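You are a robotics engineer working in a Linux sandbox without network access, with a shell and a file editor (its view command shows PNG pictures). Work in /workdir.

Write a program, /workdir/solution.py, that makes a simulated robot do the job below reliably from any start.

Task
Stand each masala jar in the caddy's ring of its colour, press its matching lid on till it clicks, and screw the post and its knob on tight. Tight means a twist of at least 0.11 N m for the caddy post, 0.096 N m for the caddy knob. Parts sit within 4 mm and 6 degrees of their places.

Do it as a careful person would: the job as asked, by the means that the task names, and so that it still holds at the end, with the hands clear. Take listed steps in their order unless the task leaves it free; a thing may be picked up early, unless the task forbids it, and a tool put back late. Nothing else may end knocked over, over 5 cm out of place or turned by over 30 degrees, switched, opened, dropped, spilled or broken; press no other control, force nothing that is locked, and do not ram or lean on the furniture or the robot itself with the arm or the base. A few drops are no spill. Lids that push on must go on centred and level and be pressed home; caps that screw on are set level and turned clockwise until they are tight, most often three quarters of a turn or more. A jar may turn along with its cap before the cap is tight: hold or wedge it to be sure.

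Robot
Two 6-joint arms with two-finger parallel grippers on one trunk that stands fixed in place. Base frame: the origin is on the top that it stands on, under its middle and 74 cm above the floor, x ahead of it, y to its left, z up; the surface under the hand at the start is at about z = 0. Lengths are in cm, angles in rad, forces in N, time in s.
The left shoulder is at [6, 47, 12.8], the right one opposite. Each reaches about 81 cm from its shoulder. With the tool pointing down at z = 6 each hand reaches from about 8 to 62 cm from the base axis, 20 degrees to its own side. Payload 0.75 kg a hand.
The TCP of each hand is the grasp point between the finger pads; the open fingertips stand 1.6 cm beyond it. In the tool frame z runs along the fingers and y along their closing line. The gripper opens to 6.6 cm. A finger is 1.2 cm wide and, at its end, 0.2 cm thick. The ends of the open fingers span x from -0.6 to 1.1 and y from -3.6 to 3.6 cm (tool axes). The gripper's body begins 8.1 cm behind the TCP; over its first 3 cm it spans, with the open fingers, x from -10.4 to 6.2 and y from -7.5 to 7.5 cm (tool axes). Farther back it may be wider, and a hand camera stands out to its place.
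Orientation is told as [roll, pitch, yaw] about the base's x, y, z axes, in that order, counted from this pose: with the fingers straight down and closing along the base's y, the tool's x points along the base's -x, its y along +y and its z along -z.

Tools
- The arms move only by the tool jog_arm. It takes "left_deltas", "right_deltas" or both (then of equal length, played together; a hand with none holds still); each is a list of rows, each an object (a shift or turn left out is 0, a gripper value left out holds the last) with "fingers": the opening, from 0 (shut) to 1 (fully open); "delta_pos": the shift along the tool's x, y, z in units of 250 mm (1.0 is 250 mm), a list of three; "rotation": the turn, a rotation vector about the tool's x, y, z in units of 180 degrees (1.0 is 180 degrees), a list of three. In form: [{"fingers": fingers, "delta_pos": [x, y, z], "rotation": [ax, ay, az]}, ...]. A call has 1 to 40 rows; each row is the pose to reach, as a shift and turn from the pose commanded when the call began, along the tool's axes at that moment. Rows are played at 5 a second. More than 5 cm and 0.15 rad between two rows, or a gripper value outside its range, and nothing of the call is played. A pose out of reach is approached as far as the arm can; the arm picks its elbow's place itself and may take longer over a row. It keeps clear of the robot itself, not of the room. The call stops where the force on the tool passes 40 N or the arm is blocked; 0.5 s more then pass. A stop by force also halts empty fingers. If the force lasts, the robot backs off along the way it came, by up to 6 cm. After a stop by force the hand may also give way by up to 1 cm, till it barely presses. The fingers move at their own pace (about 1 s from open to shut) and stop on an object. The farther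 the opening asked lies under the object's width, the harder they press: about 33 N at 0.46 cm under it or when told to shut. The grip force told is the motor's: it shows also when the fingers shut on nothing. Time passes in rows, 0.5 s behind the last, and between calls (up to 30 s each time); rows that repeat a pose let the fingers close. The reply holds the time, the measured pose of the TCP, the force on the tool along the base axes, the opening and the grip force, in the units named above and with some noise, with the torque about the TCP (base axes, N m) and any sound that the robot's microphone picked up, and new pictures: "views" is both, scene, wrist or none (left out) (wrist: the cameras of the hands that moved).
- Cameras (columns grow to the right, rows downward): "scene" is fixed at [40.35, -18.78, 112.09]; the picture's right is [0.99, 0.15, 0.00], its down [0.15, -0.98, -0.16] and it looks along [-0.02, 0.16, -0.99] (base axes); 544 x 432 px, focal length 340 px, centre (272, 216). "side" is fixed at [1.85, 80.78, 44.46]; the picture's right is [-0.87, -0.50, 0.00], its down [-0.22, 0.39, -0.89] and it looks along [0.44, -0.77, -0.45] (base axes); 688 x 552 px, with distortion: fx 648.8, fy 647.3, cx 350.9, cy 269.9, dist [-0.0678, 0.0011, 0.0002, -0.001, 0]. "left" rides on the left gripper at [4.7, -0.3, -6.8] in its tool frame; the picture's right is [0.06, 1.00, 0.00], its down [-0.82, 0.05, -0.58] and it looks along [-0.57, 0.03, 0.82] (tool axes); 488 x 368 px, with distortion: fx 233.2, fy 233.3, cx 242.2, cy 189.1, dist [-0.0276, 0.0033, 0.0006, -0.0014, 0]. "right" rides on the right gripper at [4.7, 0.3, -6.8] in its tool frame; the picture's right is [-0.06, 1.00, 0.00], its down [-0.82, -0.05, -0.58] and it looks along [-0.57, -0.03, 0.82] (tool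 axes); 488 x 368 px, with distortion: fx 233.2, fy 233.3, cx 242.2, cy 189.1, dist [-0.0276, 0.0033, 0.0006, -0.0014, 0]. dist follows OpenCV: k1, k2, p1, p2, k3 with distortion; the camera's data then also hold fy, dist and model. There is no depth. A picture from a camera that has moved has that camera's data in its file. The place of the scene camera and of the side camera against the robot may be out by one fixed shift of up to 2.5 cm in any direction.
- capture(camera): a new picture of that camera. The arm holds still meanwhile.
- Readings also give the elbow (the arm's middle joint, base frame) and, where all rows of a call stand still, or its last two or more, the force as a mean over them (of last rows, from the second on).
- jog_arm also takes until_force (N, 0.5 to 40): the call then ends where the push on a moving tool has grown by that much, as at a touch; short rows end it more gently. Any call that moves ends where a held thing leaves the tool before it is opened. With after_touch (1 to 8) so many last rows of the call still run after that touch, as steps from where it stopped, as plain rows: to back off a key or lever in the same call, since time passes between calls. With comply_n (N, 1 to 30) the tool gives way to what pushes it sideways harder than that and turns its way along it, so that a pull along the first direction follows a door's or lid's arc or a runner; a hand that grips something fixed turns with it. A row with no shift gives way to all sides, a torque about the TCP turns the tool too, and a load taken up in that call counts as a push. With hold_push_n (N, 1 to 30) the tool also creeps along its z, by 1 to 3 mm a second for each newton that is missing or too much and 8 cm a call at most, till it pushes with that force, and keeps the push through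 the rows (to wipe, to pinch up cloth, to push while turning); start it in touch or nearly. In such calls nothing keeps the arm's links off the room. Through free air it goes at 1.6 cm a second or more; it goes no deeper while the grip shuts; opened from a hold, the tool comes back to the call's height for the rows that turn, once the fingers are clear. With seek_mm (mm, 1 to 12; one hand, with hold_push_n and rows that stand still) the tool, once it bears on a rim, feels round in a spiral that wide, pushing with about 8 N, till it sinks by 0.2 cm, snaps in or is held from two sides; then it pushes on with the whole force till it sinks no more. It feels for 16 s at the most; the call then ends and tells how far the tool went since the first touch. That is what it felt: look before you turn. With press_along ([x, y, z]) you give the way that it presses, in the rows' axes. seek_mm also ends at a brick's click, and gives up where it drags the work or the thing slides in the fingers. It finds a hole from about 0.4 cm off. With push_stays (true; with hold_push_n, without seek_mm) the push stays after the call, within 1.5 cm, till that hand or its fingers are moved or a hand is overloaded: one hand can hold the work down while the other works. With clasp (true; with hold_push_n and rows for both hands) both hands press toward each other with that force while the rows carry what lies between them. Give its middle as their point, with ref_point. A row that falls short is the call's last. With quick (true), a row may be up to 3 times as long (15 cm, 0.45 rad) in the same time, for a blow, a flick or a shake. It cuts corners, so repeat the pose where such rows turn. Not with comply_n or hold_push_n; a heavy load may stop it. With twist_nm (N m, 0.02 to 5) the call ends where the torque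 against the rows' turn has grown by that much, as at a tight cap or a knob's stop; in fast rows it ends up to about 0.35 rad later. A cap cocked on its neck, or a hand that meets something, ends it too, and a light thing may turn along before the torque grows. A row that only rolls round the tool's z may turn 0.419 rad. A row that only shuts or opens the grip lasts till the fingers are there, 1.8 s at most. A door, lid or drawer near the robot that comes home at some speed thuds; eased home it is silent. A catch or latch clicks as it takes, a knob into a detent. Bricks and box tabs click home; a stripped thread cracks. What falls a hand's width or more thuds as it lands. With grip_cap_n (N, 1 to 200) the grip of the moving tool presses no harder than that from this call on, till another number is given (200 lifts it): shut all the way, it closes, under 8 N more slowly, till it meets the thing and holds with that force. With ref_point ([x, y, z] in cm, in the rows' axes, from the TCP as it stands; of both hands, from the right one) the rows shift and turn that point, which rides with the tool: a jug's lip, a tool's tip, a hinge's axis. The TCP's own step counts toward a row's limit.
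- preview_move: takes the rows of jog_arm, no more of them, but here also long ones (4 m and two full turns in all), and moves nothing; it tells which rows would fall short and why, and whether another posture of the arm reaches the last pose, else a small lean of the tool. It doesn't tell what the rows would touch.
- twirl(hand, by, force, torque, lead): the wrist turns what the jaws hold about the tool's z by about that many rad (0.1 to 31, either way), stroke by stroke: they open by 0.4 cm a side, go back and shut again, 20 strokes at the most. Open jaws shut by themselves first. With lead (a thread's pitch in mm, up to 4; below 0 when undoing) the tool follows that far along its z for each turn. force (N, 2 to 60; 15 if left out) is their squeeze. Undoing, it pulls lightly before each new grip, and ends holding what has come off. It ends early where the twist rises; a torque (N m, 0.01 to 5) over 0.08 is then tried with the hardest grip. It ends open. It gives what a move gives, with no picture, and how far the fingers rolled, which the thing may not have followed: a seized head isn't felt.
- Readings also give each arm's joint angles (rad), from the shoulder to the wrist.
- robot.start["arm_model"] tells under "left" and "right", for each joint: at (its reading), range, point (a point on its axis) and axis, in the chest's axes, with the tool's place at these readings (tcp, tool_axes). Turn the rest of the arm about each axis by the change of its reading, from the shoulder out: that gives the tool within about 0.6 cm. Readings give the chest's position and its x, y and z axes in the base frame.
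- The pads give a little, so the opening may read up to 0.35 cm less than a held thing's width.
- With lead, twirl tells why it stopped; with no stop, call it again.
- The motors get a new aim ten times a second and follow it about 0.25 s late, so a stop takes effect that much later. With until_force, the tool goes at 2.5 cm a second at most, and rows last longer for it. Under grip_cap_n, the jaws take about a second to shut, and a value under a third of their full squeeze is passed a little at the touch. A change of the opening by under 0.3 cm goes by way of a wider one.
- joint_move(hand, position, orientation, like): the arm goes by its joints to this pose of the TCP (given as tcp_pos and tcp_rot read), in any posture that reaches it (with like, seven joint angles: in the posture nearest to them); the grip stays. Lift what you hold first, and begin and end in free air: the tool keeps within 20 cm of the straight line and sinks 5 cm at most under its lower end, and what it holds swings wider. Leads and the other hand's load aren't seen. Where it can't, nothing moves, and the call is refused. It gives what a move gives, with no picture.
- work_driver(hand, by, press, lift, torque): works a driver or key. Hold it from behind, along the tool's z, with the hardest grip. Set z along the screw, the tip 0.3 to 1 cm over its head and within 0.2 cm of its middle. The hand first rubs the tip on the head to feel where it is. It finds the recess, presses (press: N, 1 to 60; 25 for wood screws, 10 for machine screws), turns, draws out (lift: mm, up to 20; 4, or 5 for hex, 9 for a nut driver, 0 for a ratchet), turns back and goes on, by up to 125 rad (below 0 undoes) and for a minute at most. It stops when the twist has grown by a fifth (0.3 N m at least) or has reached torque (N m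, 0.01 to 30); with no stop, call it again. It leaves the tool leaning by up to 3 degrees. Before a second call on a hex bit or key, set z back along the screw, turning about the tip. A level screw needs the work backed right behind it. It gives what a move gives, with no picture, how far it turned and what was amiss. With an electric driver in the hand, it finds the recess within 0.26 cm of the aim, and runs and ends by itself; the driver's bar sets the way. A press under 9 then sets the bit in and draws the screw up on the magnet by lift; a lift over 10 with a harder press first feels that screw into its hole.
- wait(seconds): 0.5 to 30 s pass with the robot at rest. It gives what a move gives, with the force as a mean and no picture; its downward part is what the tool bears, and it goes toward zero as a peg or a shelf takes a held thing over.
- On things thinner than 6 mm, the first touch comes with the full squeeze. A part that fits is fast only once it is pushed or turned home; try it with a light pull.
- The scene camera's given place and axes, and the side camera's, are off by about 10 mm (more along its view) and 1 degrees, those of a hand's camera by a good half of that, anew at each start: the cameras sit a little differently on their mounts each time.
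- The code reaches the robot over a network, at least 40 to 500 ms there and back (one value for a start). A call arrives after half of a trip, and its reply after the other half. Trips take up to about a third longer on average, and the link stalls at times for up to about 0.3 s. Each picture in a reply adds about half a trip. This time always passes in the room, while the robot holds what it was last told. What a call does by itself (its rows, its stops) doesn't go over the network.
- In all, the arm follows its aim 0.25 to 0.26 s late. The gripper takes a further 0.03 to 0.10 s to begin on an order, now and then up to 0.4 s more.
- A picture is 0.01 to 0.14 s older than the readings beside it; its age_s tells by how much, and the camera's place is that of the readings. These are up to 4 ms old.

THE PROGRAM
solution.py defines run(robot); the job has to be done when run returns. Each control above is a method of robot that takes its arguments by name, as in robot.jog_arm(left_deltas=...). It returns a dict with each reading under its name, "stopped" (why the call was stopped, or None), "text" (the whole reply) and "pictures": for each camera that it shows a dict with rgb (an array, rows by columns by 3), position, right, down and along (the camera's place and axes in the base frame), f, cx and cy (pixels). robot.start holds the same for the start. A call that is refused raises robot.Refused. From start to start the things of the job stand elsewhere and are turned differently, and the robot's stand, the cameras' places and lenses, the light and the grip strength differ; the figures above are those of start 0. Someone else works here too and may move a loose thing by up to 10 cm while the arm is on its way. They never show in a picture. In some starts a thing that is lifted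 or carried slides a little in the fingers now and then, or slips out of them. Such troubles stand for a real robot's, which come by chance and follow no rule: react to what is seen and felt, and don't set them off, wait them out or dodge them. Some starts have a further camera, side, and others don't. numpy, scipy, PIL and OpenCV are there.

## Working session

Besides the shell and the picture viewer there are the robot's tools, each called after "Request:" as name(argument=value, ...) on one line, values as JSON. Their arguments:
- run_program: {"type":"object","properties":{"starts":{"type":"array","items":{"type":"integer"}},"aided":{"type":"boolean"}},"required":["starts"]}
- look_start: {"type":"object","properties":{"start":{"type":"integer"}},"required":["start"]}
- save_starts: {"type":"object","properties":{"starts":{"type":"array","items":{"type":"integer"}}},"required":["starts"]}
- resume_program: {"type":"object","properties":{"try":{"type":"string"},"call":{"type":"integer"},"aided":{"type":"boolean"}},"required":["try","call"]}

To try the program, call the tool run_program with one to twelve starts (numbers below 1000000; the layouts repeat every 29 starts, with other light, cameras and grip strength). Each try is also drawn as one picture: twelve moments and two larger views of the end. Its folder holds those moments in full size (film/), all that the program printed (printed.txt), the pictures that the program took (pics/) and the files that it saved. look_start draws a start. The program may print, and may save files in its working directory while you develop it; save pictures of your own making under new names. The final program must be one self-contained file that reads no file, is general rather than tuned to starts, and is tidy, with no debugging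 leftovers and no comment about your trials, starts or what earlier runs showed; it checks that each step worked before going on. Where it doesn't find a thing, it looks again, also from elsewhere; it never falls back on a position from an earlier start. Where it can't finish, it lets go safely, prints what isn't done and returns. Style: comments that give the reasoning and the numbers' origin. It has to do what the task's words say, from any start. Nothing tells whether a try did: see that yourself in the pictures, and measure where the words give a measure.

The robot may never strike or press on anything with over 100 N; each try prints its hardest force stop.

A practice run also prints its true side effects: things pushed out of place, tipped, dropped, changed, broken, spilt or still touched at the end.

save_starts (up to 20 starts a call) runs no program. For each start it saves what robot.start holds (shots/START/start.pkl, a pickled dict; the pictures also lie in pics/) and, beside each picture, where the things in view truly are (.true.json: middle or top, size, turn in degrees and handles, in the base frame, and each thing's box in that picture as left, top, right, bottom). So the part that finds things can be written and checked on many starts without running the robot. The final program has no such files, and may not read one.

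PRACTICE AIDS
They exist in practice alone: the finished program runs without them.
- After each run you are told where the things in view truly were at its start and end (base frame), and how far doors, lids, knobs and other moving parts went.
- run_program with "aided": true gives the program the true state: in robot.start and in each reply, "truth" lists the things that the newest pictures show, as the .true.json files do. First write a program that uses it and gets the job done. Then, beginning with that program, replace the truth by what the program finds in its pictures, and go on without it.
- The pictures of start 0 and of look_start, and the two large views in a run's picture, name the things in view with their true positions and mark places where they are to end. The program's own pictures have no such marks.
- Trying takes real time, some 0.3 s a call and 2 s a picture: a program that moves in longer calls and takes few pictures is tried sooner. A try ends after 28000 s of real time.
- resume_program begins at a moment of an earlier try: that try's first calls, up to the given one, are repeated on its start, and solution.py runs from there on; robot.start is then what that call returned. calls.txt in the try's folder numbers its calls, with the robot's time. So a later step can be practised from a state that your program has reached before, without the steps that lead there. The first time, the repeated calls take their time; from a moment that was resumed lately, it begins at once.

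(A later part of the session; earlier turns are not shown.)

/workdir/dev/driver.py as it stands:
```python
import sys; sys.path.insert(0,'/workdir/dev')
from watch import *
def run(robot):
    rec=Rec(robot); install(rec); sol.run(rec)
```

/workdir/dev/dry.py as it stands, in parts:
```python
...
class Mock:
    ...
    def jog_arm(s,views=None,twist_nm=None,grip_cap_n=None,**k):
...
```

```bash
cd /workdir/runs/052_start1006; ls pics | grep png | tr '\n' ' '; cat pics/$(ls pics | grep json | sed -n 100p); cat /workdir/dev/mont.py; cat /workdir/dev/watch.py
```

```text
000_left.png 000_right.png 000_scene.png 000_side.png 002_left.png 003_left.png 005_left.png 006_left.png 008_left.png 010_right.png 012_right.png 013_right.png 015_right.png 016_right.png 019_left.png 020_left.png 022_left.png 023_left.png 025_left.png 026_left.png 027_left.png 029_left.png 032_right.png 033_right.png 035_right.png 036_right.png 038_right.png 039_right.png 040_right.png 042_right.png 043_right.png 046_right.png 051_right.png 054_right.png 062_right.png 063_right.png 066_right.png 070_right.png 073_right.png 082_right.png 085_left.png 087_left.png 092_left.png 094_left.png 107_left.png 109_right.png 112_right.png 116_right.png 119_right.png 129_right.png 131_left.png 134_left.png 138_left.png 144_left.png 146_right.png 149_right.png 153_right.png 155_right.png 164_right.png 166_left.png 169_left.png 173_left.png 175_left.png 184_left.png 185_left.png 187_left.png 188_left.png 190_left.png 192_left.png 196_left.png 202_left.png 204_right.png 207_right.png 211_right.png 213_right.png 221_right.png 222_right.png 224_right.png 229_right.png 232_right.png 239_right.png 241_left.png 244_left.png 248_left.png 250_left.png 257_left.png 258_left.png 261_left.png 265_left.png 270_left.png 272_right.png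 275_right.png 281_right.png 283_right.png 297_right.png 303_right.png 305_right.png 310_right.png 311_right.png 314_right.png 319_right.png 321_right.png 337_right.png 338_right.png 339_right.png 344_left.png 346_left.png 353_left.png 354_left.png 355_left.png 359_left.png 361_left.png 366_left.png 367_left.png 369_left.png 373_left.png 375_left.png 379_left.png 381_left.png 395_left.png 397_right.png 399_right.png 403_right.png 405_right.png 413_right.png 414_right.png 416_right.png 420_right.png 422_right.png 435_right.png 436_right.png 438_right.png 442_right.png 444_right.png 450_right.png 452_left.png 455_left.png 459_left.png 464_left.png 466_right.png 468_right.png 472_right.png 474_right.png 485_right.png 487_left.png 489_left.png 495_left.png 496_left.png 497_left.png 501_left.png 504_left.png 510_left.png 511_left.png 512_left.png 516_left.png 518_left.png 523_left.png 524_left.png 525_left.png 529_left.png 532_left.png 537_left.png 538_left.png 539_left.png 543_left.png 545_left.png 550_left.png 551_left.png 552_left.png 556_left.png 559_left.png 563_left.png 567_left.png 570_right.png 572_right.png 576_right.png 578_right.png 590_right.png 594_right.png 603_right.png 612_right.png 619_right.png 626_right.png 639_right.png 644_right.png 646_right.png 650_right.png 654_right.png 656_right.png 658_right.png 662_right.png 665_right.png 670_right.png 674_right.png 680_right.png 688_right.png 696_right.png 704_right.png 711_right.png 719_right.png 727_right.png 734_right.png 747_right.png {"position": [11.04, -36.18, 13.13], "right": [-0.8908, 0.4544, -0.0082], "down": [0.4281, 0.8448, 0.3209], "along": [0.1528, 0.2823, -0.9471], "f": 233.2, "cx": 242.2, "cy": 189.1, "fy": 233.3, "dist": [-0.0276, 0.0033, 0.0006, -0.0014, 0], "model": "radial", "age_s": 0.086}import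 sys,cv2,numpy as np
def mont(ims,cols,out,S=1):
    ims=[cv2.resize(i,None,fx=S,fy=S,interpolation=cv2.INTER_CUBIC if S>1 else cv2.INTER_AREA) if S!=1 else i for i in ims]
    H=max(i.shape[0] for i in ims); W=max(i.shape[1] for i in ims); rows=-(-len(ims)//cols)
    M=np.zeros((rows*H,cols*W,3),np.uint8)
    for k,i in enumerate(ims): M[k//cols*H:k//cols*H+i.shape[0],k%cols*W:k%cols*W+i.shape[1]]=i
    cv2.imwrite(out,M)
if __name__=='__main__':
    out,cols,S=sys.argv[1],int(sys.argv[2]),float(sys.argv[3]); ims=[]
    for f in sys.argv[4:]:
        i=cv2.imread(f); cv2.putText(i,f.split('/')[-1][:-4],(3,14),0,.45,(0,255,255),1); ims.append(i)
    mont(ims,cols,out,S)
"""Development wrappers: log calls, fits and steps, draw overlays, write checkpoints."""
from harness import *
import sol, traceback
from sol import *
from dv import draw
STATE={}
def log(*a): print(*a,file=STATE['f'],flush=True)
def truth_of(part,p):
    T=[t for t in STATE['rec'].truth or [] if t['name'].endswith(part.shape.name)]
    if not T: return ''
    t=min(T,key=lambda t:apart(np.array(t['centre']),p)); return 'true %s tilt %s'%(t['centre'],t['tilt'])
def install(rec):
    STATE['rec']=rec; STATE['f']=open('detail.txt','w')
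    if STATE.get('done'): return
    STATE['done']=True
    fo=sol.fit_outline
    def fit(views,outline,place,axes,slack,*a,**k):
        f=fo(views,outline,place,axes,slack,*a,**k); who=sys._getframe(1).f_code.co_name
        if who=='locate': STATE.setdefault('fits',[]).append(f)
        if who not in('match_rings','match_fingers','fit','<genexpr>','locate'):
            n=STATE['rec'].n; log('  [%d] fit %s: d %s turn %s sup %.2f n %d'%(n,who,f.place-place,np.degrees(turn_vector(f.axes@np.array(axes).T)),f.support,f.count))
            v=views[0]; P=f.place+outline(f.axes.T@(v.eye-f.place))[0]@f.axes.T
            key=(n,id(v.rgb)); im=STATE['im'] if STATE.get('key')==key else None
            im=draw(v,P,2,(0,255,255) if who!='fit_caddy' else (255,255,0),im); STATE['key'],STATE['im']=key,im
            os.makedirs('ov',exist_ok=True); cv2.imwrite('ov/%03d.jpg'%n,im)
        return f
    sol.fit_outline=fit
    st=sol.Arm.steer
    def steer(self,point,goal,axes,**k):
        r=st(self,point,goal,axes,**k); m=self.at(point)-goal
        if m[2]<-50: m[2]+=99
        u=heading(bearing(goal-self.shoulder)); h=[l for l in self.reply['text'].split('\n') if 'heard' in l]
        log('  [%d] steer r %.2f t %.2f z %.2f ang %.3f F %s'%(STATE['rec'].n,m@u,m@np.cross(UP,u),m[2],np.linalg.norm(turn_vector(axes@self.pose[1].T)),self.reply[self.side+'_force']),*h)
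        return r
    sol.Arm.steer=steer
    def wrapm(name):
        f=getattr(sol.Job,name)
        def g(self,*a,**k):
            rec=STATE['rec']; rec.tag=name
            log('[%d t=%s] %s'%(rec.n,max(x.reply['t'] for x in self.arms),name),*[getattr(x,'name',getattr(x,'side','')) for x in a])
            if name=='trip': pickle.dump(self,open('state_%d.pkl'%rec.n,'wb'))
            try: r=f(self,*a,**k)
            except Trouble as e:
                log('  TROUBLE in',name,e); raise
            if name=='plan': log('  plan',r[0].side,'lean %.2f yaws %.2f %.2f'%r[1:4],'from',a[0].place,'wait',r[4])
            if name=='pick' and r: log('  width',a[0].opening,'grip',a[0].reply[a[0].side+'_grip_force'])
            if name=='find_thread': log('  on stud z %.2f'%(a[0].at(a[0].foot)[2]-a[1][2]))
            if name=='check_seat': log('  seat off',a[1].seat-self.seat_of(a[1]),'tilt %.1f'%np.degrees(tilt(a[1].axes)),truth_of(a[1],a[1].place))
            return r
        setattr(sol.Job,name,g)
    bo=sol.Job.bring_over
    def bring(self,arm,*a,**k):
        r=bo(self,arm,*a,**k); T=STATE['rec'].truth or []; sh=arm.load.shape
        c=[t for t in T if 'caddy' in t['name']]
        if sh is LID and c:
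            g=np.array(c[0]['centre'])+(r[0]-arm.caddy[0]); lid=min([t for t in T if t['name'].endswith('lid')] or c,key=lambda t:apart(np.array(t['centre']),g)); jar=min([t for t in T if t['name'].endswith('jar')] or c,key=lambda t:apart(np.array(t['centre']),g))
            e=[x for x in STATE['seen'] if x[0]==arm.side][-1]
            log('  true lid-jar',np.array(lid['centre'])-jar['centre'],'thought',e[1]-r[0],'tilt',lid['tilt'])
        return r
    sol.Job.bring_over=bring
    ml=sol.Job.measure_load; STATE['seen']=[]
    def mload(self,arm,*a,**k):
        f0,a0=arm.foot,arm.load_axes
        r=ml(self,arm,*a,**k); STATE['seen'].append((arm.side,r[1])); n=STATE['rec'].n; v=a[0]
        log('  [%d] load: d %s turn %s'%(n,arm.foot-f0,np.degrees(turn_vector(arm.load_axes@a0.T))),'foot',arm.foot,'at',r[1])
        im=draw(v,r[1]+r[0].outline(r[2].T@(v.eye-r[1]))[0]@r[2].T,2,(255,0,255)); STATE['key'],STATE['im']=(n,id(v.rgb)),im
        os.makedirs('ov',exist_ok=True); cv2.imwrite('ov/%03d.jpg'%n,im)
        return r
    sol.Job.measure_load=mload
    lc=sol.Job.locate
    def locate(self,arm,views,part,low,high):
        STATE['fits']=[]; t0=time.time(); r=lc(self,arm,views,part,low,high); n=STATE['rec'].n
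        log('  [%d] locate %s %s %.1fs'%(n,part.name,r,time.time()-t0),' '.join('%.2f/%d'%(f.support,f.count) for f in STATE['fits']))
        f=max(STATE['fits'],key=lambda f:f.support); pl,ax=(part.place,part.axes) if r else (f.place,f.axes); mid=pl+ax[:,2]*part.shape.height/2
        log('     middle',mid,'tilt %.0f'%np.degrees(tilt(ax)),truth_of(part,mid))
        os.makedirs('ov',exist_ok=True); cv2.imwrite('ov/%03d_loc.jpg'%n,np.hstack([draw(v,pl+part.shape.outline(ax.T@(v.eye-pl))[0]@ax.T,1,(0,255,255) if r else (0,0,255)) for v in views[:4]]))
        return r
    sol.Job.locate=locate
    rg=sol.Job.regrip
    def regrip(self,arm,goal):
        p=arm.load; log('  stroke end: tw %.3f z %.2f'%(arm.twist,arm.at(arm.foot)[2]-goal[2]),arm.reply['stopped']); r=rg(self,arm,goal); log('  regrip z %.2f width %.2f foot %s'%(p.place[2]-goal[2],arm.opening,arm.foot),[(t['centre'],t['yaw']) for t in STATE['rec'].truth or [] if 'caddy' in t['name']]); return r
    sol.Job.regrip=regrip
    rl=sol.Arm.roll
    def roll(self,point,axes,angle,*a,**k):
        r=rl(self,point,axes,angle,*a,**k)
        if self.load: log('  [%d] roll %.2f of %.2f tw %.3f'%(STATE['rec'].n,r,angle,self.twist))
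        return r
    sol.Arm.roll=roll
    for n in ('trip','plan','pick','put_down','bring_over','stand_jar','press_lid','find_thread','screw','check_seat','search','recover','find_caddy'):
        if hasattr(sol.Job,n): wrapm(n)
sol.Shape.__reduce__=lambda s:(shape_named,(s.name,))
def shape_named(n): return getattr(sol,n.upper())
def resume(robot,run,n):
    rec,job=restore(robot,run,n); job.robot=rec
    for a in job.arms: a.robot=rec; a.clicked=False; a.picture=getattr(a,"picture",None)
    for a in job.arms: a.lean=getattr(a,'lean',None); a.errand=getattr(a,'errand',None); a.adrift=getattr(a,'adrift',False)
    job.bench.wall=getattr(job.bench,"wall",74.)
    for p in job.bench.parts: p.fast=getattr(p,'fast',False); p.barred=getattr(p,'barred',[]); p.troubles=getattr(p,"troubles",0); p.blanks=getattr(p,"blanks",[]); p.lost=getattr(p,'lost',False); p.trips=getattr(p,'trips',0)
    install(rec); return rec,job
```

```bash
cd /workdir/runs/052_start1006/pics; rm -f /tmp/m.png; python3 /workdir/dev/mont.py /tmp/m.png 4 0.8 {344,346,353,354,355,359,361,366,367,369,373,375,379,381,395,487}_left.png
```

```text
(no output)
```

View /tmp/m.png

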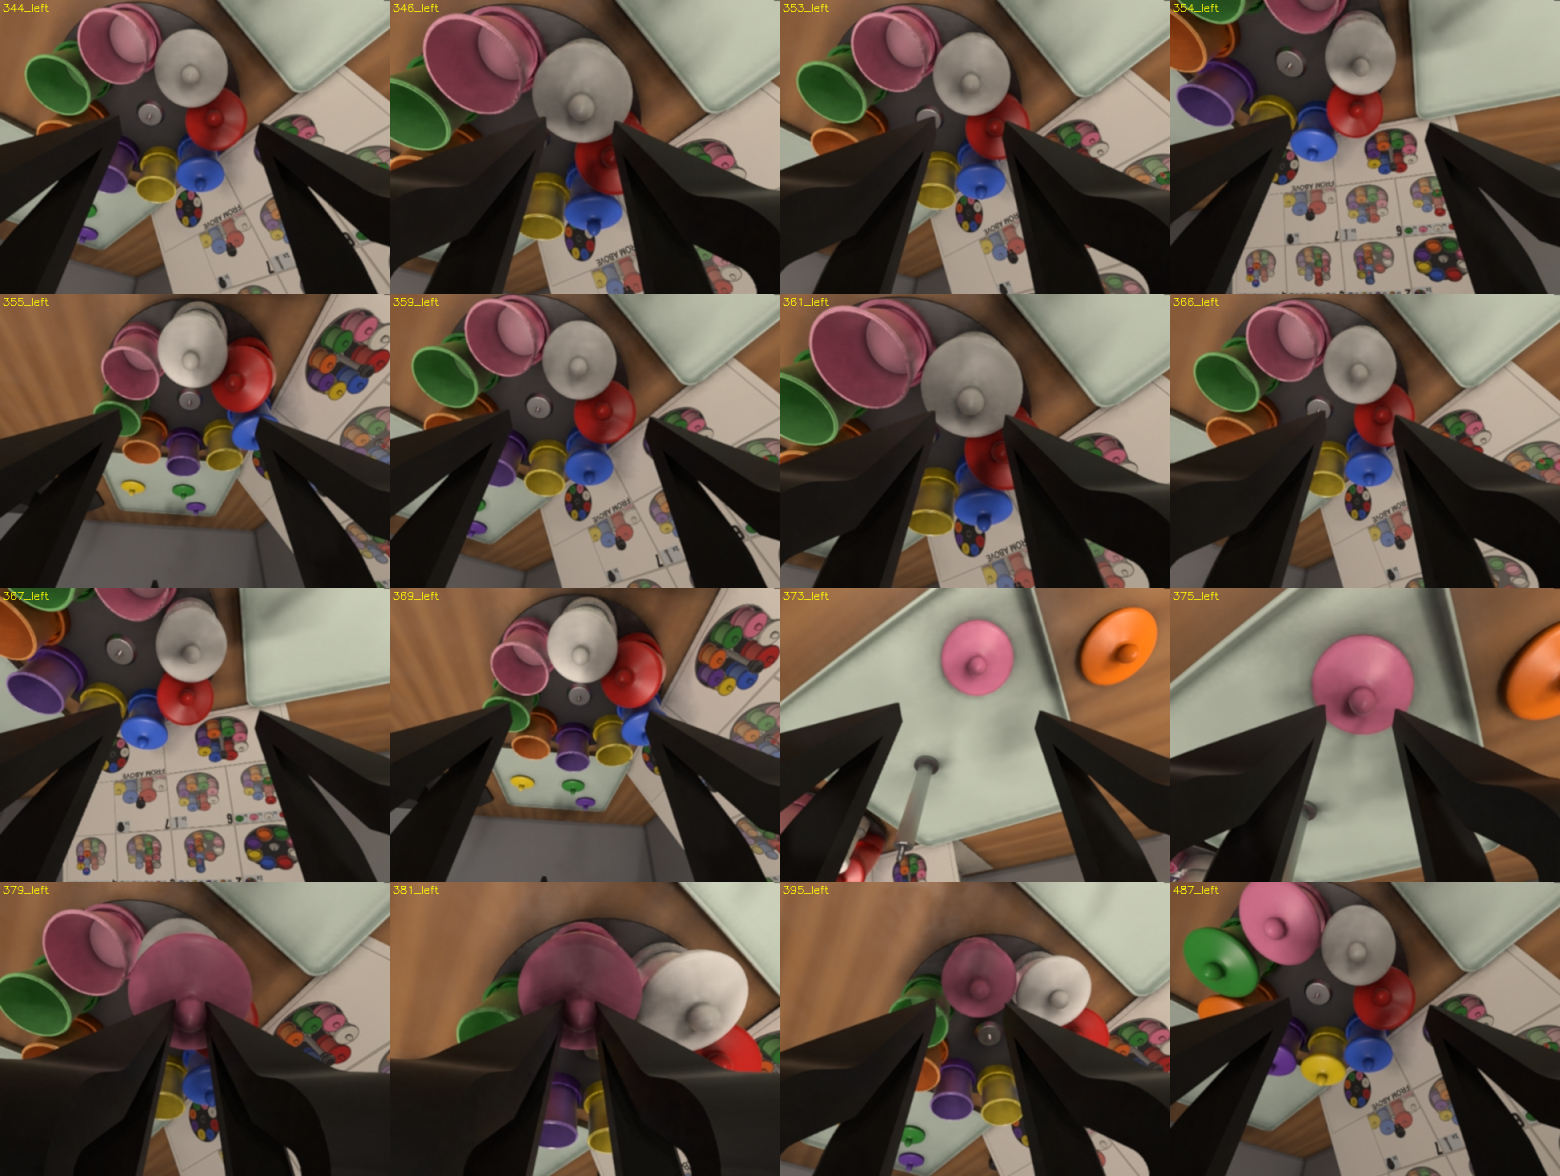

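```bash
cd /workdir/runs/052_start1006/pics; rm -f /tmp/m.png; python3 /workdir/dev/mont.py /tmp/m.png 4 0.8 {248,250,257,265,270}_left.png {281,283,297,303,310,314,319,321,337,338,339}_right.png
```

```text
(no output)
```

View /tmp/m.png

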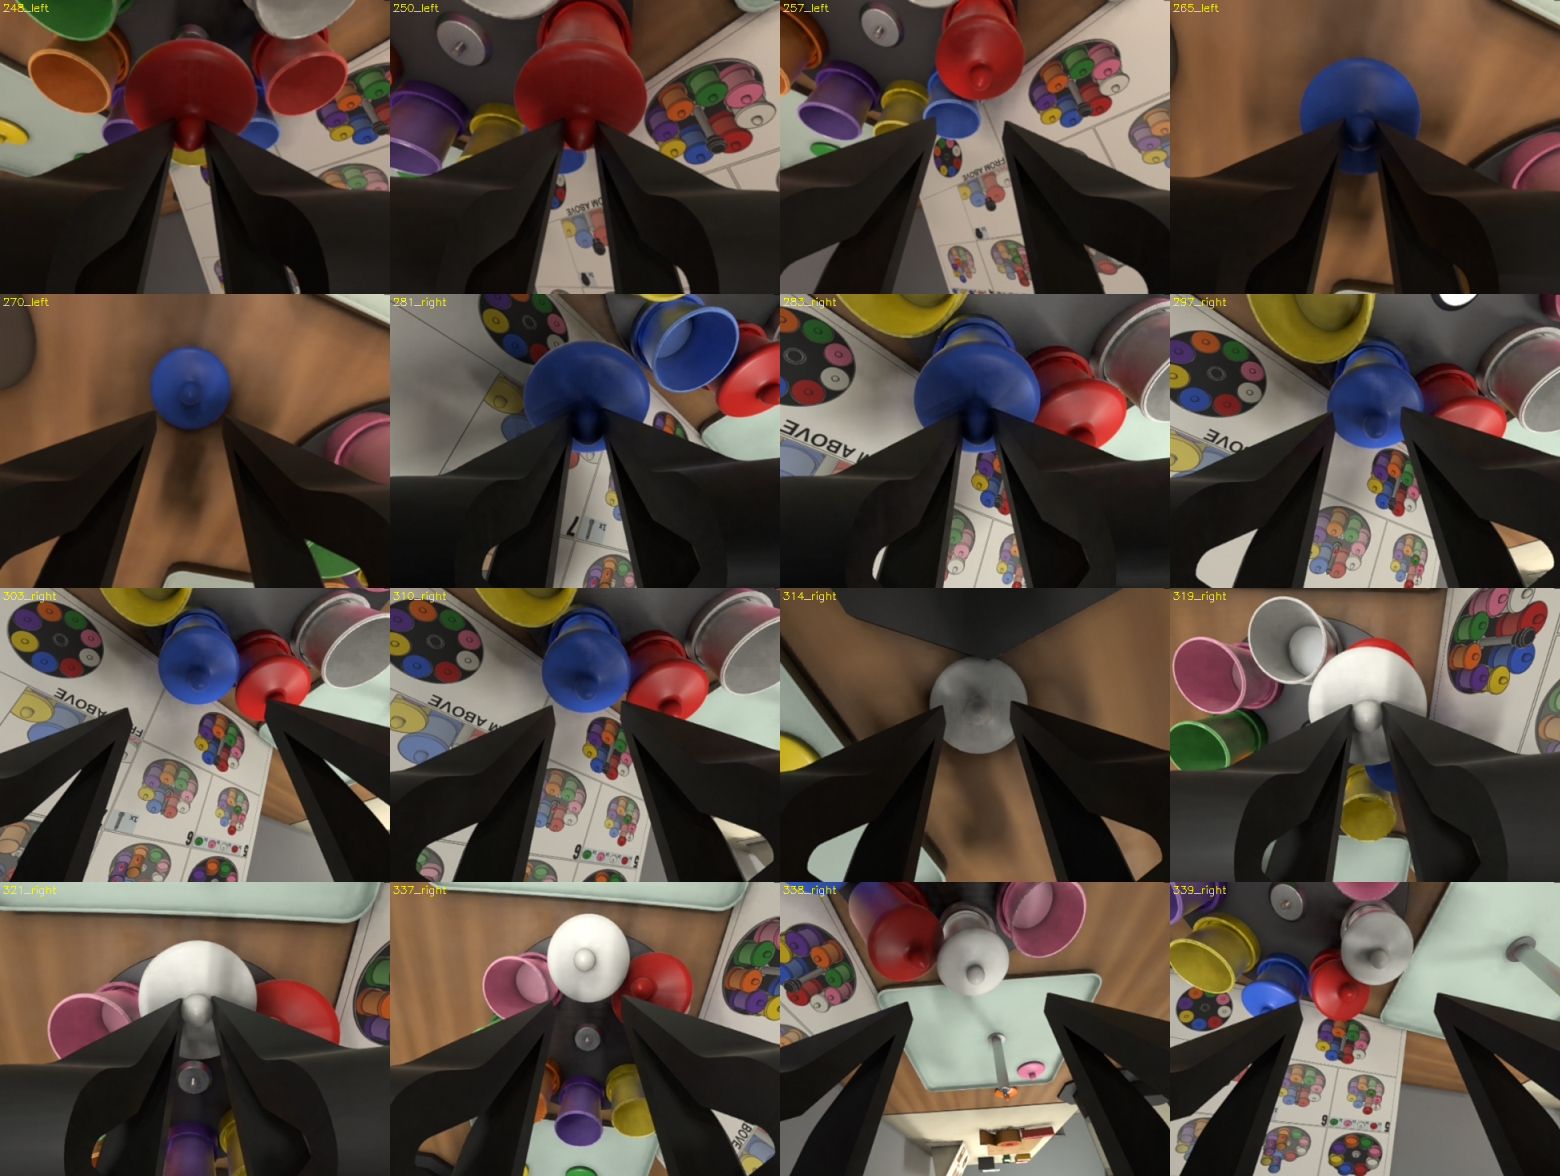

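```bash
cd /workdir; cp solution.py tmp/sol_052.py; cp dev/driver.py solution.py; cat dev/harness.py
```

```text
import sys,os,pickle,time,copy
sys.path.insert(0,'/workdir/dev')
import numpy as np, sol
np.set_printoptions(precision=2,suppress=True,linewidth=200)
class Rec:
    """robot proxy: counts and logs the calls"""
    def __init__(s,robot,n=0):
        s._r=robot; s.start=robot.start; s.Refused=robot.Refused; s.n=n; s.tag=''; s.f=None; s.tx=open('replies.txt','w'); s.dump('start',{},robot.start); s.truth=robot.start.get('truth')
    def dump(s,name,kw,r):
        e=dict(r); e.update(call=name,kw=kw,tag=s.tag,n=s.n)
        if s.f is None or s.f.tell()>30e6: s.f=open('log%04d.pkl'%s.n,'wb')
        pickle.dump(e,s.f); s.f.flush()
        k={a:(len(b) if a.endswith('deltas') else b) for a,b in kw.items()}
        h='left' if 'left_deltas' in kw or kw.get('hand')=='left' else 'right'
        extra=[l for l in r['text'].split('\n') if not l.startswith(('left_','right_','chest','t:','left joints','right joints'))] if name!='start' else []
        s.tx.write('%d t=%s %s %s %s | %s %s F%s T%s w%s g%s | %s\n'%(s.n,r.get('t'),s.tag,name,k,r.get(h+'_tcp_pos'),r.get(h+'_tcp_rot'),r.get(h+'_force'),r.get(h+'_ft_torque'),r.get(h+'_width'),r.get(h+'_grip_force'),' / '.join(extra))); s.tx.flush()
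    def __getattr__(s,name):
        if name.startswith('__'): raise AttributeError(name)
        f=getattr(s._r,name)
        def call(**kw):
            s.n+=1; r=f(**kw); s.dump(name,kw,r); s.truth=r.get('truth') or s.truth; return r
        return call
    def __reduce__(s): return (str,('robot',))
def checkpoint(rec,state,name=''):
    pickle.dump(state,open('state_%d.pkl'%rec.n,'wb')); print('checkpoint',rec.n,name,flush=True)
def restore(robot,run,n):
    return Rec(robot,n),pickle.load(open('/workdir/runs/%s/state_%d.pkl'%(run,n),'rb'))
def load(run):
    import glob; out=[]
    for name in sorted(glob.glob('/workdir/runs/%s/log*.pkl'%run)):
        f=open(name,'rb')
        while True:
            try: out.append(pickle.load(f))
            except Exception: break
    return out
```

Request:
run_program(starts=[1006,1007], aided=true)

```text
start 1006: the program ran to its end; ended at 1166 s after 564 calls; force stops 0; side effects: none; picture: runs/053_start1006/film.png
truly, at the start (base frame, cm): spice caddy middle [39.6, -6.5, 1.5], turned -90.0 degrees; masala jar middle [37.1, -27.5, 3.6], turned -90.0 degrees; masala jar middle [46.1, 22.0, 3.6], turned -6.0 degrees; masala jar middle [63.5, 22.7, 3.2], turned 105.0 degrees; masala jar middle [58.7, -42.0, 3.2], turned 54.0 degrees; masala jar middle [45.5, 31.4, 3.6], turned -71.0 degrees; masala jar middle [26.7, -58.2, 3.2], turned 103.0 degrees; masala jar middle [14.6, 21.3, 3.2], turned 18.0 degrees; masala jar middle [29.6, -28.6, 3.6], turned -4.0 degrees; masala jar lid middle [11.4, 31.4, 1.5], turned 75.0 degrees; masala jar lid middle [27.3, -37.0, 1.9], turned -90.0 degrees; masala jar lid middle [45.9, -47.4, 1.9], turned -4.0 degrees; masala jar lid middle [32.3, 45.0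, 1.5], turned 157.0 degrees; masala jar lid middle [41.1, -37.0, 1.9], turned 93.0 degrees; masala jar lid middle [27.3, 33.5, 1.9], turned -90.0 degrees; masala jar lid middle [12.1, -34.5, 1.5], turned -21.0 degrees
truly, at the end (base frame, cm): spice caddy middle [39.6, -6.5, 1.5], turned -90.0 degrees; masala jar middle [48.7, -6.5, 4.4], turned -48.0 degrees; masala jar middle [46.1, -12.9, 4.4], turned -84.0 degrees; masala jar middle [39.6, -15.4, 4.4], turned 56.0 degrees; masala jar middle [33.2, -13.0, 4.4], turned 170.0 degrees; masala jar middle [30.5, -6.4, 4.4], turned -147.0 degrees; masala jar middle [33.3, 0.0, 4.4], turned -176.0 degrees; masala jar middle [39.6, 2.5, 4.4], turned 37.0 degrees; masala jar middle [46.0, 0.0, 4.4], turned 12.0 degrees; masala jar lid middle [48.7, -6.5, 8.6], turned 36.0 degrees; masala jar lid middle [46.1, -12.9, 8.6], turned -74.0 degrees; masala jar lid middle [39.6, -15.4, 8.6], turned 41.0 degrees; masala jar lid middle [33.2, -13.0, 8.6], turned 53.0 degrees; masala jar lid middle [30.5, -6.4, 8.6], turned 133.0 degrees; masala jar lid middle [33.3, 0.0, 8.6], turned -118.0 degrees; masala jar lid middle [39.6, 2.5, 8.6], turned 108.0 degrees
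Done: jars, lids, post and knob are in place.

start 1007: the program ran to its end; ended at 1095 s after 591 calls; force stops 0; side effects: none; picture: runs/053_start1007/film.png
truly, at the start (base frame, cm): spice caddy middle [39.6, -1.5, 1.5], turned -90.0 degrees; masala jar middle [37.1, -22.5, 3.6], turned -90.0 degrees; masala jar middle [60.3, 45.5, 3.2], turned -23.0 degrees; masala jar middle [46.5, 36.1, 3.6], turned -61.0 degrees; masala jar middle [27.2, -42.0, 3.6], turned 29.0 degrees; masala jar middle [47.5, 20.5, 3.6], turned 91.0 degrees; masala jar middle [37.1, -41.5, 3.6], turned 110.0 degrees; masala jar middle [18.4, 22.5, 3.2], turned -108.0 degrees; masala jar middle [64.3, -30.1, 3.2], turned 157.0 degrees; masala jar lid middle [56.5, 29.8, 1.5], turned 177.0 degrees; masala jar lid middle [47.4, -37.6, 1.9], turned 100.0 degrees; masala jar lid middle [36.5, -50.8, 1.5], turned -179.0 degrees; masala jar lid middle [37.1, 38.5, 1.9], turned -90.0 degrees; masala jar lid middle [12.3, -29.8, 1.5], turned -118.0 degrees; masala jar lid middle [25.7, 36.2, 1.9], turned 83.0 degrees; masala jar lid middle [31.2, -31.0, 1.9], turned -31.0 degrees
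truly, at the end (base frame, cm): spice caddy middle [38.4, -3.2, 1.5], turned -91.0 degrees; masala jar middle [47.7, -3.3, 4.4], turned -84.0 degrees; masala jar middle [44.9, -9.7, 4.4], turned -128.0 degrees; masala jar middle [38.3, -12.2, 4.4], turned -163.0 degrees; masala jar middle [31.9, -9.4, 4.4], turned 136.0 degrees; masala jar middle [29.5, -3.0, 4.4], turned 60.0 degrees; masala jar middle [32.3, 3.4, 4.4], turned 160.0 degrees; masala jar middle [38.7, 5.8, 4.4], turned -91.0 degrees; masala jar middle [45.1, 3.1, 4.4], turned -121.0 degrees; masala jar lid middle [47.7, -3.3, 8.6], turned 82.0 degrees; masala jar lid middle [44.9, -9.7, 8.6], turned 129.0 degrees; masala jar lid middle [38.3, -12.2, 8.6], turned -130.0 degrees; masala jar lid middle [31.9, -9.4, 8.6], turned -136.0 degrees; masala jar lid middle [29.5, -3.0, 8.6], turned -173.0 degrees; masala jar lid middle [32.3, 3.4, 8.6], turned 52.0 degrees; masala jar lid middle [38.7, 5.8, 8.6], turned 37.0 degrees
Trying again: the blue lid did not click.
Done: jars, lids, post and knob are in place.
```

```bash
cd /workdir; grep -n "trip\|plan " runs/053_start1006/detail.txt | sed -n 17,44p; echo; awk '/trip blue lid/{c++} c==2' runs/053_start1006/detail.txt | head -90
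```

```text
143:[120 t=237.6] plan yellow jar
144:  plan right lean 0.00 yaws 1.34 0.71 from [17.205  0.231  0.127] wait None
172:[139 t=271.4] trip green jar
173:[139 t=271.4] plan green jar
174:  plan left lean 0.25 yaws -0.38 -1.49 from [45.666 31.051  0.2  ] wait None
180:[143 t=282.2] trip green jar
181:[143 t=282.2] plan green jar
182:  plan left lean 0.25 yaws -0.38 -1.49 from [45.695 31.249  0.604] wait None
188:[145 t=289.3] trip green jar
192:[148 t=299.8] plan green jar
193:  plan left lean 0.25 yaws 0.00 -1.49 from [36.829 29.252  0.644] wait None
221:[166 t=333.9] trip purple jar
222:[166 t=333.9] plan purple jar
223:  plan left lean 0.45 yaws -1.11 -1.34 from [63.745 22.011  0.2  ] wait [17.     0.471  0.   ]
238:[178 t=357.5] trip purple jar
239:[178 t=357.5] plan purple jar
240:  plan right lean 0.00 yaws 1.34 0.75 from [17.084  0.253  0.023] wait None
267:[196 t=391.1] trip orange jar
268:[196 t=391.1] plan orange jar
269:  plan right lean 0.00 yaws 0.10 2.12 from [ 58.658 -41.88    0.2  ] wait None
296:[213 t=420.3] trip red lid
297:[213 t=420.3] plan red lid
298:  plan left lean 0.35 yaws -0.99 -0.87 from [27.226 14.418  0.2  ] wait None
339:[232 t=453.1] trip blue lid
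340:[232 t=453.1] plan blue lid
341:  plan left lean -0.15 yaws -1.22 -1.34 from [11.678 31.412  0.2  ] wait [17.     0.471  0.   ]
357:[245 t=475.2] trip blue lid
358:[245 t=475.2] plan blue lid

[245 t=475.2] trip blue lid
[245 t=475.2] plan blue lid
  plan right lean 0.18 yaws 1.34 0.76 from [17.142  0.538  0.101] wait None
[246 t=481.7] pick right blue lid 
  [247] fit refit: d [ 0.018  0.033 -0.136] turn [-0.  0.  0.] sup 0.87 n 85
  [249] steer r 0.07 t -0.10 z -0.01 ang 0.014 F [-0.4, 0.7, 2.5]
  [249] fit refit: d [-0.029 -0.01   0.029] turn [-0. -0. -0.] sup 0.91 n 85
  [250] steer r 0.05 t -0.18 z -0.03 ang 0.014 F [0.2, 1.8, 1.6]
  [251] steer r 0.07 t 0.06 z -0.05 ang 0.014 F [0.4, 0.0, 2.7]
  width 1.37 grip 33.2
[252 t=492.2] bring_over right 
  [253] load: d [0.021 0.005 0.016] turn [ 0.242 -1.187 -0.   ] foot [0.585 0.005 3.009] at [ 54.323 -12.369  12.063]
  [253] fit fit_caddy: d [0.126 0.08  0.099] turn [-0.     0.     0.251] sup 0.71 n 139
  [253] fit bring_over: d [ 0.006 -0.059  0.069] turn [ 0. -0. -0.] sup 0.84 n 62
  [255] steer r -0.02 t -0.05 z -0.16 ang 0.005 F [8.9, 8.6, 1.0]
  [255] load: d [ 0.001  0.018 -0.002] turn [-0.009 -0.046  0.   ] foot [0.586 0.023 3.007] at [48.433 -6.604  8.614]
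  [255] fit fit_caddy: d [-0.024 -0.086 -0.003] turn [-0.   -0.   -0.07] sup 0.68 n 124
  [256] steer r 0.02 t 0.04 z -0.05 ang 0.006 F [9.5, 9.4, 0.5]
  true lid-jar [ 0.  -0.1  5. ] thought [0.029 0.063 1.441] tilt 1
[256 t=501.0] press_lid right  
  [257] steer r 0.13 t 0.07 z 0.33 ang 0.004 F [8.3, 8.4, 2.9]
  [258] steer r 0.09 t 0.08 z 0.49 ang 0.011 F [8.7, 7.2, 5.0]
  [259] steer r 0.06 t 0.10 z 0.53 ang 0.022 F [7.6, 7.1, 6.5]
  [260] steer r -0.21 t 0.09 z 0.51 ang 0.010 F [-6.4, -5.5, -0.6]
  [261] steer r 0.01 t 0.11 z 0.44 ang 0.013 F [-6.3, -3.8, 5.5]
  [262] steer r 0.14 t -0.01 z 0.03 ang 0.015 F [0.4, 0.4, 6.9] heard: snap
  [262] steer r 0.14 t -0.01 z 0.50 ang 0.015 F [0.4, 0.4, 6.9] heard: snap
  [262] steer r 0.14 t -0.01 z 0.50 ang 0.015 F [0.4, 0.4, 6.9] heard: snap
  [262] steer r 0.14 t -0.01 z 0.50 ang 0.015 F [0.4, 0.4, 6.9] heard: snap
  [262] steer r 0.14 t -0.01 z 0.50 ang 0.015 F [0.4, 0.4, 6.9] heard: snap
  [262] steer r 0.14 t -0.01 z 0.50 ang 0.015 F [0.4, 0.4, 6.9] heard: snap
  [262] steer r 0.14 t -0.01 z 0.50 ang 0.015 F [0.4, 0.4, 6.9] heard: snap
  [262] steer r 0.14 t -0.01 z 0.50 ang 0.015 F [0.4, 0.4, 6.9] heard: snap
  [262] steer r 0.14 t -0.01 z 0.50 ang 0.015 F [0.4, 0.4, 6.9] heard: snap
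  [262] steer r 0.14 t -0.01 z 0.50 ang 0.015 F [0.4, 0.4, 6.9] heard: snap
[264 t=509.8] check_seat right blue lid 
  [264] fit fit_caddy: d [0.016 0.046 0.029] turn [-0.    -0.    -0.011] sup 0.75 n 198
  [264] fit check_seat: d [0.023 0.061 0.069] turn [-0.239  2.161 -0.   ] sup 0.86 n 84
  seat off [0.12  0.047 0.   ] tilt 0.0 true [48.7, -6.5, 8.6] tilt 0
[264 t=509.8] recover
[264 t=509.8] trip white lid
[264 t=509.8] plan white lid
  plan right lean -0.30 yaws 1.15 3.42 from [ 11.618 -34.339   0.2  ] wait None
[264 t=509.8] pick right white lid 
  [265] fit refit: d [-0.007 -0.026 -0.146] turn [0. 0. 0.] sup 0.79 n 74
  [267] steer r -0.02 t -0.13 z 0.05 ang 0.018 F [0.2, 0.6, 2.4]
  [267] fit refit: d [ 0.003 -0.005 -0.009] turn [-0.  0.  0.] sup 0.68 n 51
  [268] steer r 0.02 t -0.01 z 0.02 ang 0.006 F [0.3, 1.0, 2.5]
  [269] steer r 0.09 t -0.02 z -0.01 ang 0.007 F [0.7, 0.5, 2.8]
  width 1.4 grip 33.1
[271 t=523.2] bring_over right 
  [272] load: d [-0.013  0.01   0.008] turn [ 0.002 -0.031  0.   ] foot [-0.26   0.01   3.072] at [34.016  6.672 12.257]
  [272] fit fit_caddy: d [-0.027  0.03   0.073] turn [-0.    -0.    -0.009] sup 0.71 n 211
  [272] fit bring_over: d [-0.023 -0.     0.023] turn [-0.  0. -0.] sup 0.99 n 67
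  [274] steer r 0.02 t 0.06 z -0.39 ang 0.005 F [6.3, 11.3, 1.3]
  [274] load: d [ 0.026 -0.01  -0.006] turn [0.002 0.194 0.   ] foot [-0.235 -0.     3.066] at [39.41   2.697  8.498]
  [274] fit fit_caddy: d [-0.037 -0.024 -0.166] turn [-0.    -0.    -0.153] sup 0.73 n 157
  [275] steer r -0.03 t 0.04 z 0.03 ang 0.003 F [6.4, 11.1, 0.7]
  true lid-jar [-0.1  0.   5. ] thought [-0.003  0.092  1.39 ] tilt 0
[275 t=533.5] press_lid right  
  [276] steer r -0.02 t 0.02 z 0.41 ang 0.008 F [4.6, 10.4, 2.2]
  [277] steer r 0.04 t 0.00 z 0.50 ang 0.014 F [3.9, 6.5, 3.5]
  [278] steer r 0.10 t -0.04 z 0.46 ang 0.022 F [3.2, 6.6, 6.1]
  [279] steer r 0.05 t -0.11 z 0.48 ang 0.021 F [1.3, 1.2, 5.4]
  [280] steer r -0.17 t -0.05 z 0.07 ang 0.008 F [-4.6, -6.3, 0.4] heard: snap
  [280] steer r -0.17 t -0.05 z 0.50 ang 0.008 F [-4.6, -6.3, 0.4] heard: snap
  [280] steer r -0.17 t -0.05 z 0.50 ang 0.008 F [-4.6, -6.3, 0.4] heard: snap
  [280] steer r -0.17 t -0.05 z 0.50 ang 0.008 F [-4.6, -6.3, 0.4] heard: snap
  [280] steer r -0.17 t -0.05 z 0.50 ang 0.008 F [-4.6, -6.3, 0.4] heard: snap
  [280] steer r -0.17 t -0.05 z 0.50 ang 0.008 F [-4.6, -6.3, 0.4] heard: snap
  [280] steer r -0.17 t -0.05 z 0.50 ang 0.008 F [-4.6, -6.3, 0.4] heard: snap
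  [280] steer r -0.17 t -0.05 z 0.50 ang 0.008 F [-4.6, -6.3, 0.4] heard: snap
  [280] steer r -0.17 t -0.05 z 0.50 ang 0.008 F [-4.6, -6.3, 0.4] heard: snap
  [280] steer r -0.17 t -0.05 z 0.50 ang 0.008 F [-4.6, -6.3, 0.4] heard: snap
  [280] steer r -0.17 t -0.05 z 0.50 ang 0.008 F [-4.6, -6.3, 0.4] heard: snap
[282 t=541.1] check_seat right white lid 
  [282] fit fit_caddy: d [ 0.018 -0.042 -0.004] turn [-0.   -0.   -0.05] sup 0.74 n 346
  [282] fit check_seat: d [-0.004 -0.01  -0.021] turn [-0.455  1.884  0.   ] sup 0.92 n 82
  seat off [-0.106 -0.131  0.   ] tilt 0.0 true [39.6, 2.5, 8.6] tilt 0
[282 t=541.1] recover
[282 t=541.1] trip pink lid
[282 t=541.1] plan pink lid
  plan left lean 0.00 yaws -0.57 -1.05 from [27.587 33.22   0.2  ] wait None
[283 t=550.1] pick left pink lid 
  [284] fit refit: d [-0.171  0.028  0.349] turn [ 0.  0. -0.] sup 0.83 n 80
  [286] steer r 0.01 t 0.02 z -0.11 ang 0.004 F [0.4, -0.9, 2.7]
  [286] fit refit: d [0.034 0.042 0.022] turn [0. 0. 0.] sup 0.81 n 69
  [287] steer r 0.10 t 0.07 z -0.03 ang 0.004 F [1.1, -0.3, 2.0]
  [288] steer r 0.07 t 0.04 z 0.06 ang 0.004 F [0.4, -0.2, 2.5]
  width 1.43 grip 33.3
```

```bash
cd /workdir/runs; ls 053_start1006/pics | grep png | tr '\n' ' ' | cut -c1-1800; echo; grep -n "views" 053_start1006/replies.txt | cut -d: -f2 | cut -d' ' -f1 | tr '\n' ' ' | cut -c1-500; echo; for n in 281 283 297 303 305 310 311; do cat 052_start1006/pics/${n}_right.json | cut -c1-160; echo; done; sed -n 250,292p 052_start1006/calls.txt | tr '\n' ';'; grep -E "^26[2-4] " 053_start1006/replies.txt | cut -c1-600
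```

```text
000_left.png 000_right.png 000_scene.png 000_side.png 002_left.png 003_left.png 005_left.png 006_left.png 008_left.png 010_right.png 012_right.png 013_right.png 015_right.png 016_right.png 019_left.png 020_left.png 022_left.png 023_left.png 025_left.png 026_left.png 027_left.png 029_left.png 032_right.png 033_right.png 035_right.png 036_right.png 038_right.png 039_right.png 040_right.png 042_right.png 043_right.png 046_right.png 051_right.png 054_right.png 062_right.png 063_right.png 066_right.png 070_right.png 073_right.png 082_right.png 085_left.png 087_left.png 092_left.png 094_left.png 110_left.png 113_right.png 115_right.png 120_right.png 123_right.png 133_right.png 135_left.png 138_left.png 142_left.png 148_left.png 150_right.png 153_right.png 157_right.png 159_right.png 169_right.png 172_left.png 174_left.png 175_left.png 176_left.png 177_left.png 179_left.png 180_left.png 181_left.png 184_left.png 188_left.png 190_left.png 200_left.png 201_left.png 203_left.png 208_left.png 213_left.png 216_right.png 218_right.png 222_right.png 224_right.png 233_right.png 234_right.png 236_right.png 241_right.png 244_right.png 251_right.png 253_left.png 256_left.png 260_left.png 262_left.png 271_left.png 272_left.png 275_left.png 280_left.png 285_left.png 287_right.png 290_right.png 294_right.png 296_right.png 305_right.png 306_right.png 309_right.png 314_right.png 316_right.png 324_right.png 327_left.png 329_left.png 333_left.png 335_left.png 342_left.png 345_right.png 347_right.png 351_right.png 353_right.png 358_right.png 359_right.png 361_right.png 366_right.png 368_right.png 374_right.png 375_right.png 377_right.png 383_right.png 386_right.png 392_right.png 394_left.png 396_left.png 400_left.png 406_left.png 408_right.png 410_right.png 416_right.png 418_right.png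 423_right.

2 3 4 5 6 8 9 10 11 12 14 15 16 17 18 19 20 21 23 24 25 26 27 28 29 30 31 33 37 39 46 47 49 53 55 63 65 67 71 73 87 89 91 96 98 107 109 111 115 120 122 124 128 130 139 141 143 144 145 146 147 148 149 151 155 157 166 167 169 173 178 180 182 186 188 196 197 199 204 206 213 215 217 221 223 232 233 235 240 245 247 249 253 255 264 265 267 272 274 282 284 286 290 292 299 301 303 307 309 314 315 317 321 323 329 330 332 338 340 346 348 350 354 359 361 363 369 371 376 378 380 384 388 391 393 397 399 407 

{"position": [49.83, -15.84, 21.43], "right": [-0.6538, 0.7565, 0.0169], "down": [0.5266, 0.4388, 0.7282], "along": [0.5434, 0.485, -0.6853], "f": 233.2, "cx": 

{"position": [44.27, -10.23, 17.63], "right": [-0.6562, 0.7545, 0.0113], "down": [0.5392, 0.4585, 0.7064], "along": [0.5279, 0.4696, -0.7077], "f": 233.2, "cx":

{"position": [43.58, -11.45, 18.65], "right": [-0.6544, 0.7561, -0.0008], "down": [0.5461, 0.4733, 0.6912], "along": [0.523, 0.4518, -0.7227], "f": 233.2, "cx":

{"position": [43.26, -11.37, 22.09], "right": [-0.6487, 0.761, 0.0099], "down": [0.516, 0.4302, 0.7407], "along": [0.5594, 0.4856, -0.6718], "f": 233.2, "cx": 2

{"position": [44.09, -10.4, 18.54], "right": [-0.6488, 0.7609, 0.0148], "down": [0.5007, 0.412, 0.7613], "along": [0.5732, 0.5013, -0.6482], "f": 233.2, "cx": 2

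{"position": [43.37, -11.05, 20.47], "right": [-0.6497, 0.76, 0.0126], "down": [0.5128, 0.426, 0.7453], "along": [0.5611, 0.4907, -0.6666], "f": 233.2, "cx": 24

{"position": [11.45, -33.65, 19.07], "right": [-0.8913, 0.4533, -0.0129], "down": [0.4268, 0.8481, 0.3141], "along": [0.1533, 0.2745, -0.9493], "f": 233.2, "cx"

250 484.8 s jog_arm;251 485.6 s jog_arm;252 486.7 s jog_arm;253 487.6 s jog_arm;254 488.5 s jog_arm;255 490.4 s jog_arm;256 492.1 s jog_arm;257 493.0 s jog_arm;258 494.3 s jog_arm;259 495.4 s jog_arm;260 496.7 s jog_arm;261 497.6 s joint_move;262 500.1 s jog_arm;263 501.2 s jog_arm;264 502.5 s jog_arm;265 503.4 s jog_arm;266 504.3 s jog_arm;267 505.6 s jog_arm;268 507.5 s jog_arm;269 509.1 s jog_arm;270 515.9 s jog_arm;271 516.9 s jog_arm;272 518.1 s jog_arm;273 519.1 s jog_arm;274 520.0 s jog_arm;275 521.2 s jog_arm;276 522.1 s jog_arm;277 528.5 s jog_arm;278 530.7 s jog_arm;279 532.0 s jog_arm;280 533.0 s jog_arm;281 533.9 s jog_arm;282 534.8 s jog_arm;283 535.6 s jog_arm;284 536.5 s jog_arm;285 537.4 s jog_arm;286 538.3 s jog_arm;287 539.1 s jog_arm;288 540.0 s jog_arm;289 540.9 s jog_arm;290 541.7 s jog_arm;291 542.7 s jog_arm;292 543.6 s jog_arm;262 t=506.2 press_lid jog_arm {'right_deltas': 1} | [48.75, -6.34, 10.3] [0.002, -0.199, 0.768] F[0.4, 0.4, 6.9] T[-0.16, 0.12, -0.03] w1.36 g33.5 | heard: snap
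263 t=508.1 press_lid jog_arm {'right_deltas': 1} | [48.73, -6.37, 10.33] [0.002, -0.197, 0.768] F[-5.1, -3.6, -2.5] T[0.09, -0.05, 0.02] w3.28 g0.0 | 
264 t=509.8 press_lid jog_arm {'right_deltas': 5, 'views': 'wrist'} | [48.38, -6.82, 18.01] [-0.002, -0.189, 0.768] F[-8.5, -7.4, -3.1] T[0.13, -0.06, 0.0] w3.28 g0.1 | 
```

```bash
cd /workdir; grep -n joint_move runs/052_start*/calls.txt; cat > solution.py <<'EOF'
def run(robot):
    print(robot.start["text"])
    for t in robot.start.get("truth") or []:
        print(t["name"], t["centre"], t.get("tilt"))
    for k in range(2):
        r = robot.jog_arm(right_deltas=[{}]*3, left_deltas=[{}]*3, views="scene")
        print([r[k] for k in r if k.endswith(("pos", "force"))])
    for t in r.get("truth") or []:
        print(t["name"], t["centre"], t.get("tilt"))
EOF
```

```text
runs/052_start1000/calls.txt:436:436 797.3 s joint_move
runs/052_start1000/calls.txt:546:546 1045.0 s joint_move
runs/052_start1001/calls.txt:476:476 937.0 s joint_move
runs/052_start1001/calls.txt:584:584 1190.8 s joint_move
runs/052_start1002/calls.txt:484:484 997.2 s joint_move
runs/052_start1002/calls.txt:605:605 1276.4 s joint_move
runs/052_start1003/calls.txt:461:461 910.9 s joint_move
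runs/052_start1003/calls.txt:566:566 1165.0 s joint_move
runs/052_start1004/calls.txt:382:382 860.6 s joint_move
runs/052_start1004/calls.txt:473:473 1092.0 s joint_move
runs/052_start1004/calls.txt:578:578 1377.5 s joint_move
runs/052_start1005/calls.txt:277:277 491.8 s joint_move
runs/052_start1005/calls.txt:491:491 891.9 s joint_move
runs/052_start1005/calls.txt:652:652 1385.8 s joint_move
runs/052_start1006/calls.txt:261:261 497.6 s joint_move
runs/052_start1006/calls.txt:586:586 1092.8 s joint_move
runs/052_start1006/calls.txt:690:690 1352.3 s joint_move
runs/052_start1007/calls.txt:243:243 427.8 s joint_move
runs/052_start1007/calls.txt:396:396 683.9 s joint_move
runs/052_start1007/calls.txt:483:483 870.5 s joint_move
runs/052_start1007/calls.txt:583:583 1100.4 s joint_move
runs/052_start1008/calls.txt:459:459 831.2 s joint_move
runs/052_start1008/calls.txt:551:551 1060.0 s joint_move
runs/052_start1009/calls.txt:435:435 822.7 s joint_move
runs/052_start1009/calls.txt:551:551 1084.4 s joint_move
runs/052_start1010/calls.txt:429:429 803.6 s joint_move
runs/052_start1010/calls.txt:521:521 1030.8 s joint_move
runs/052_start1011/calls.txt:412:412 797.2 s joint_move
runs/052_start1011/calls.txt:522:522 1065.2 s joint_move
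```

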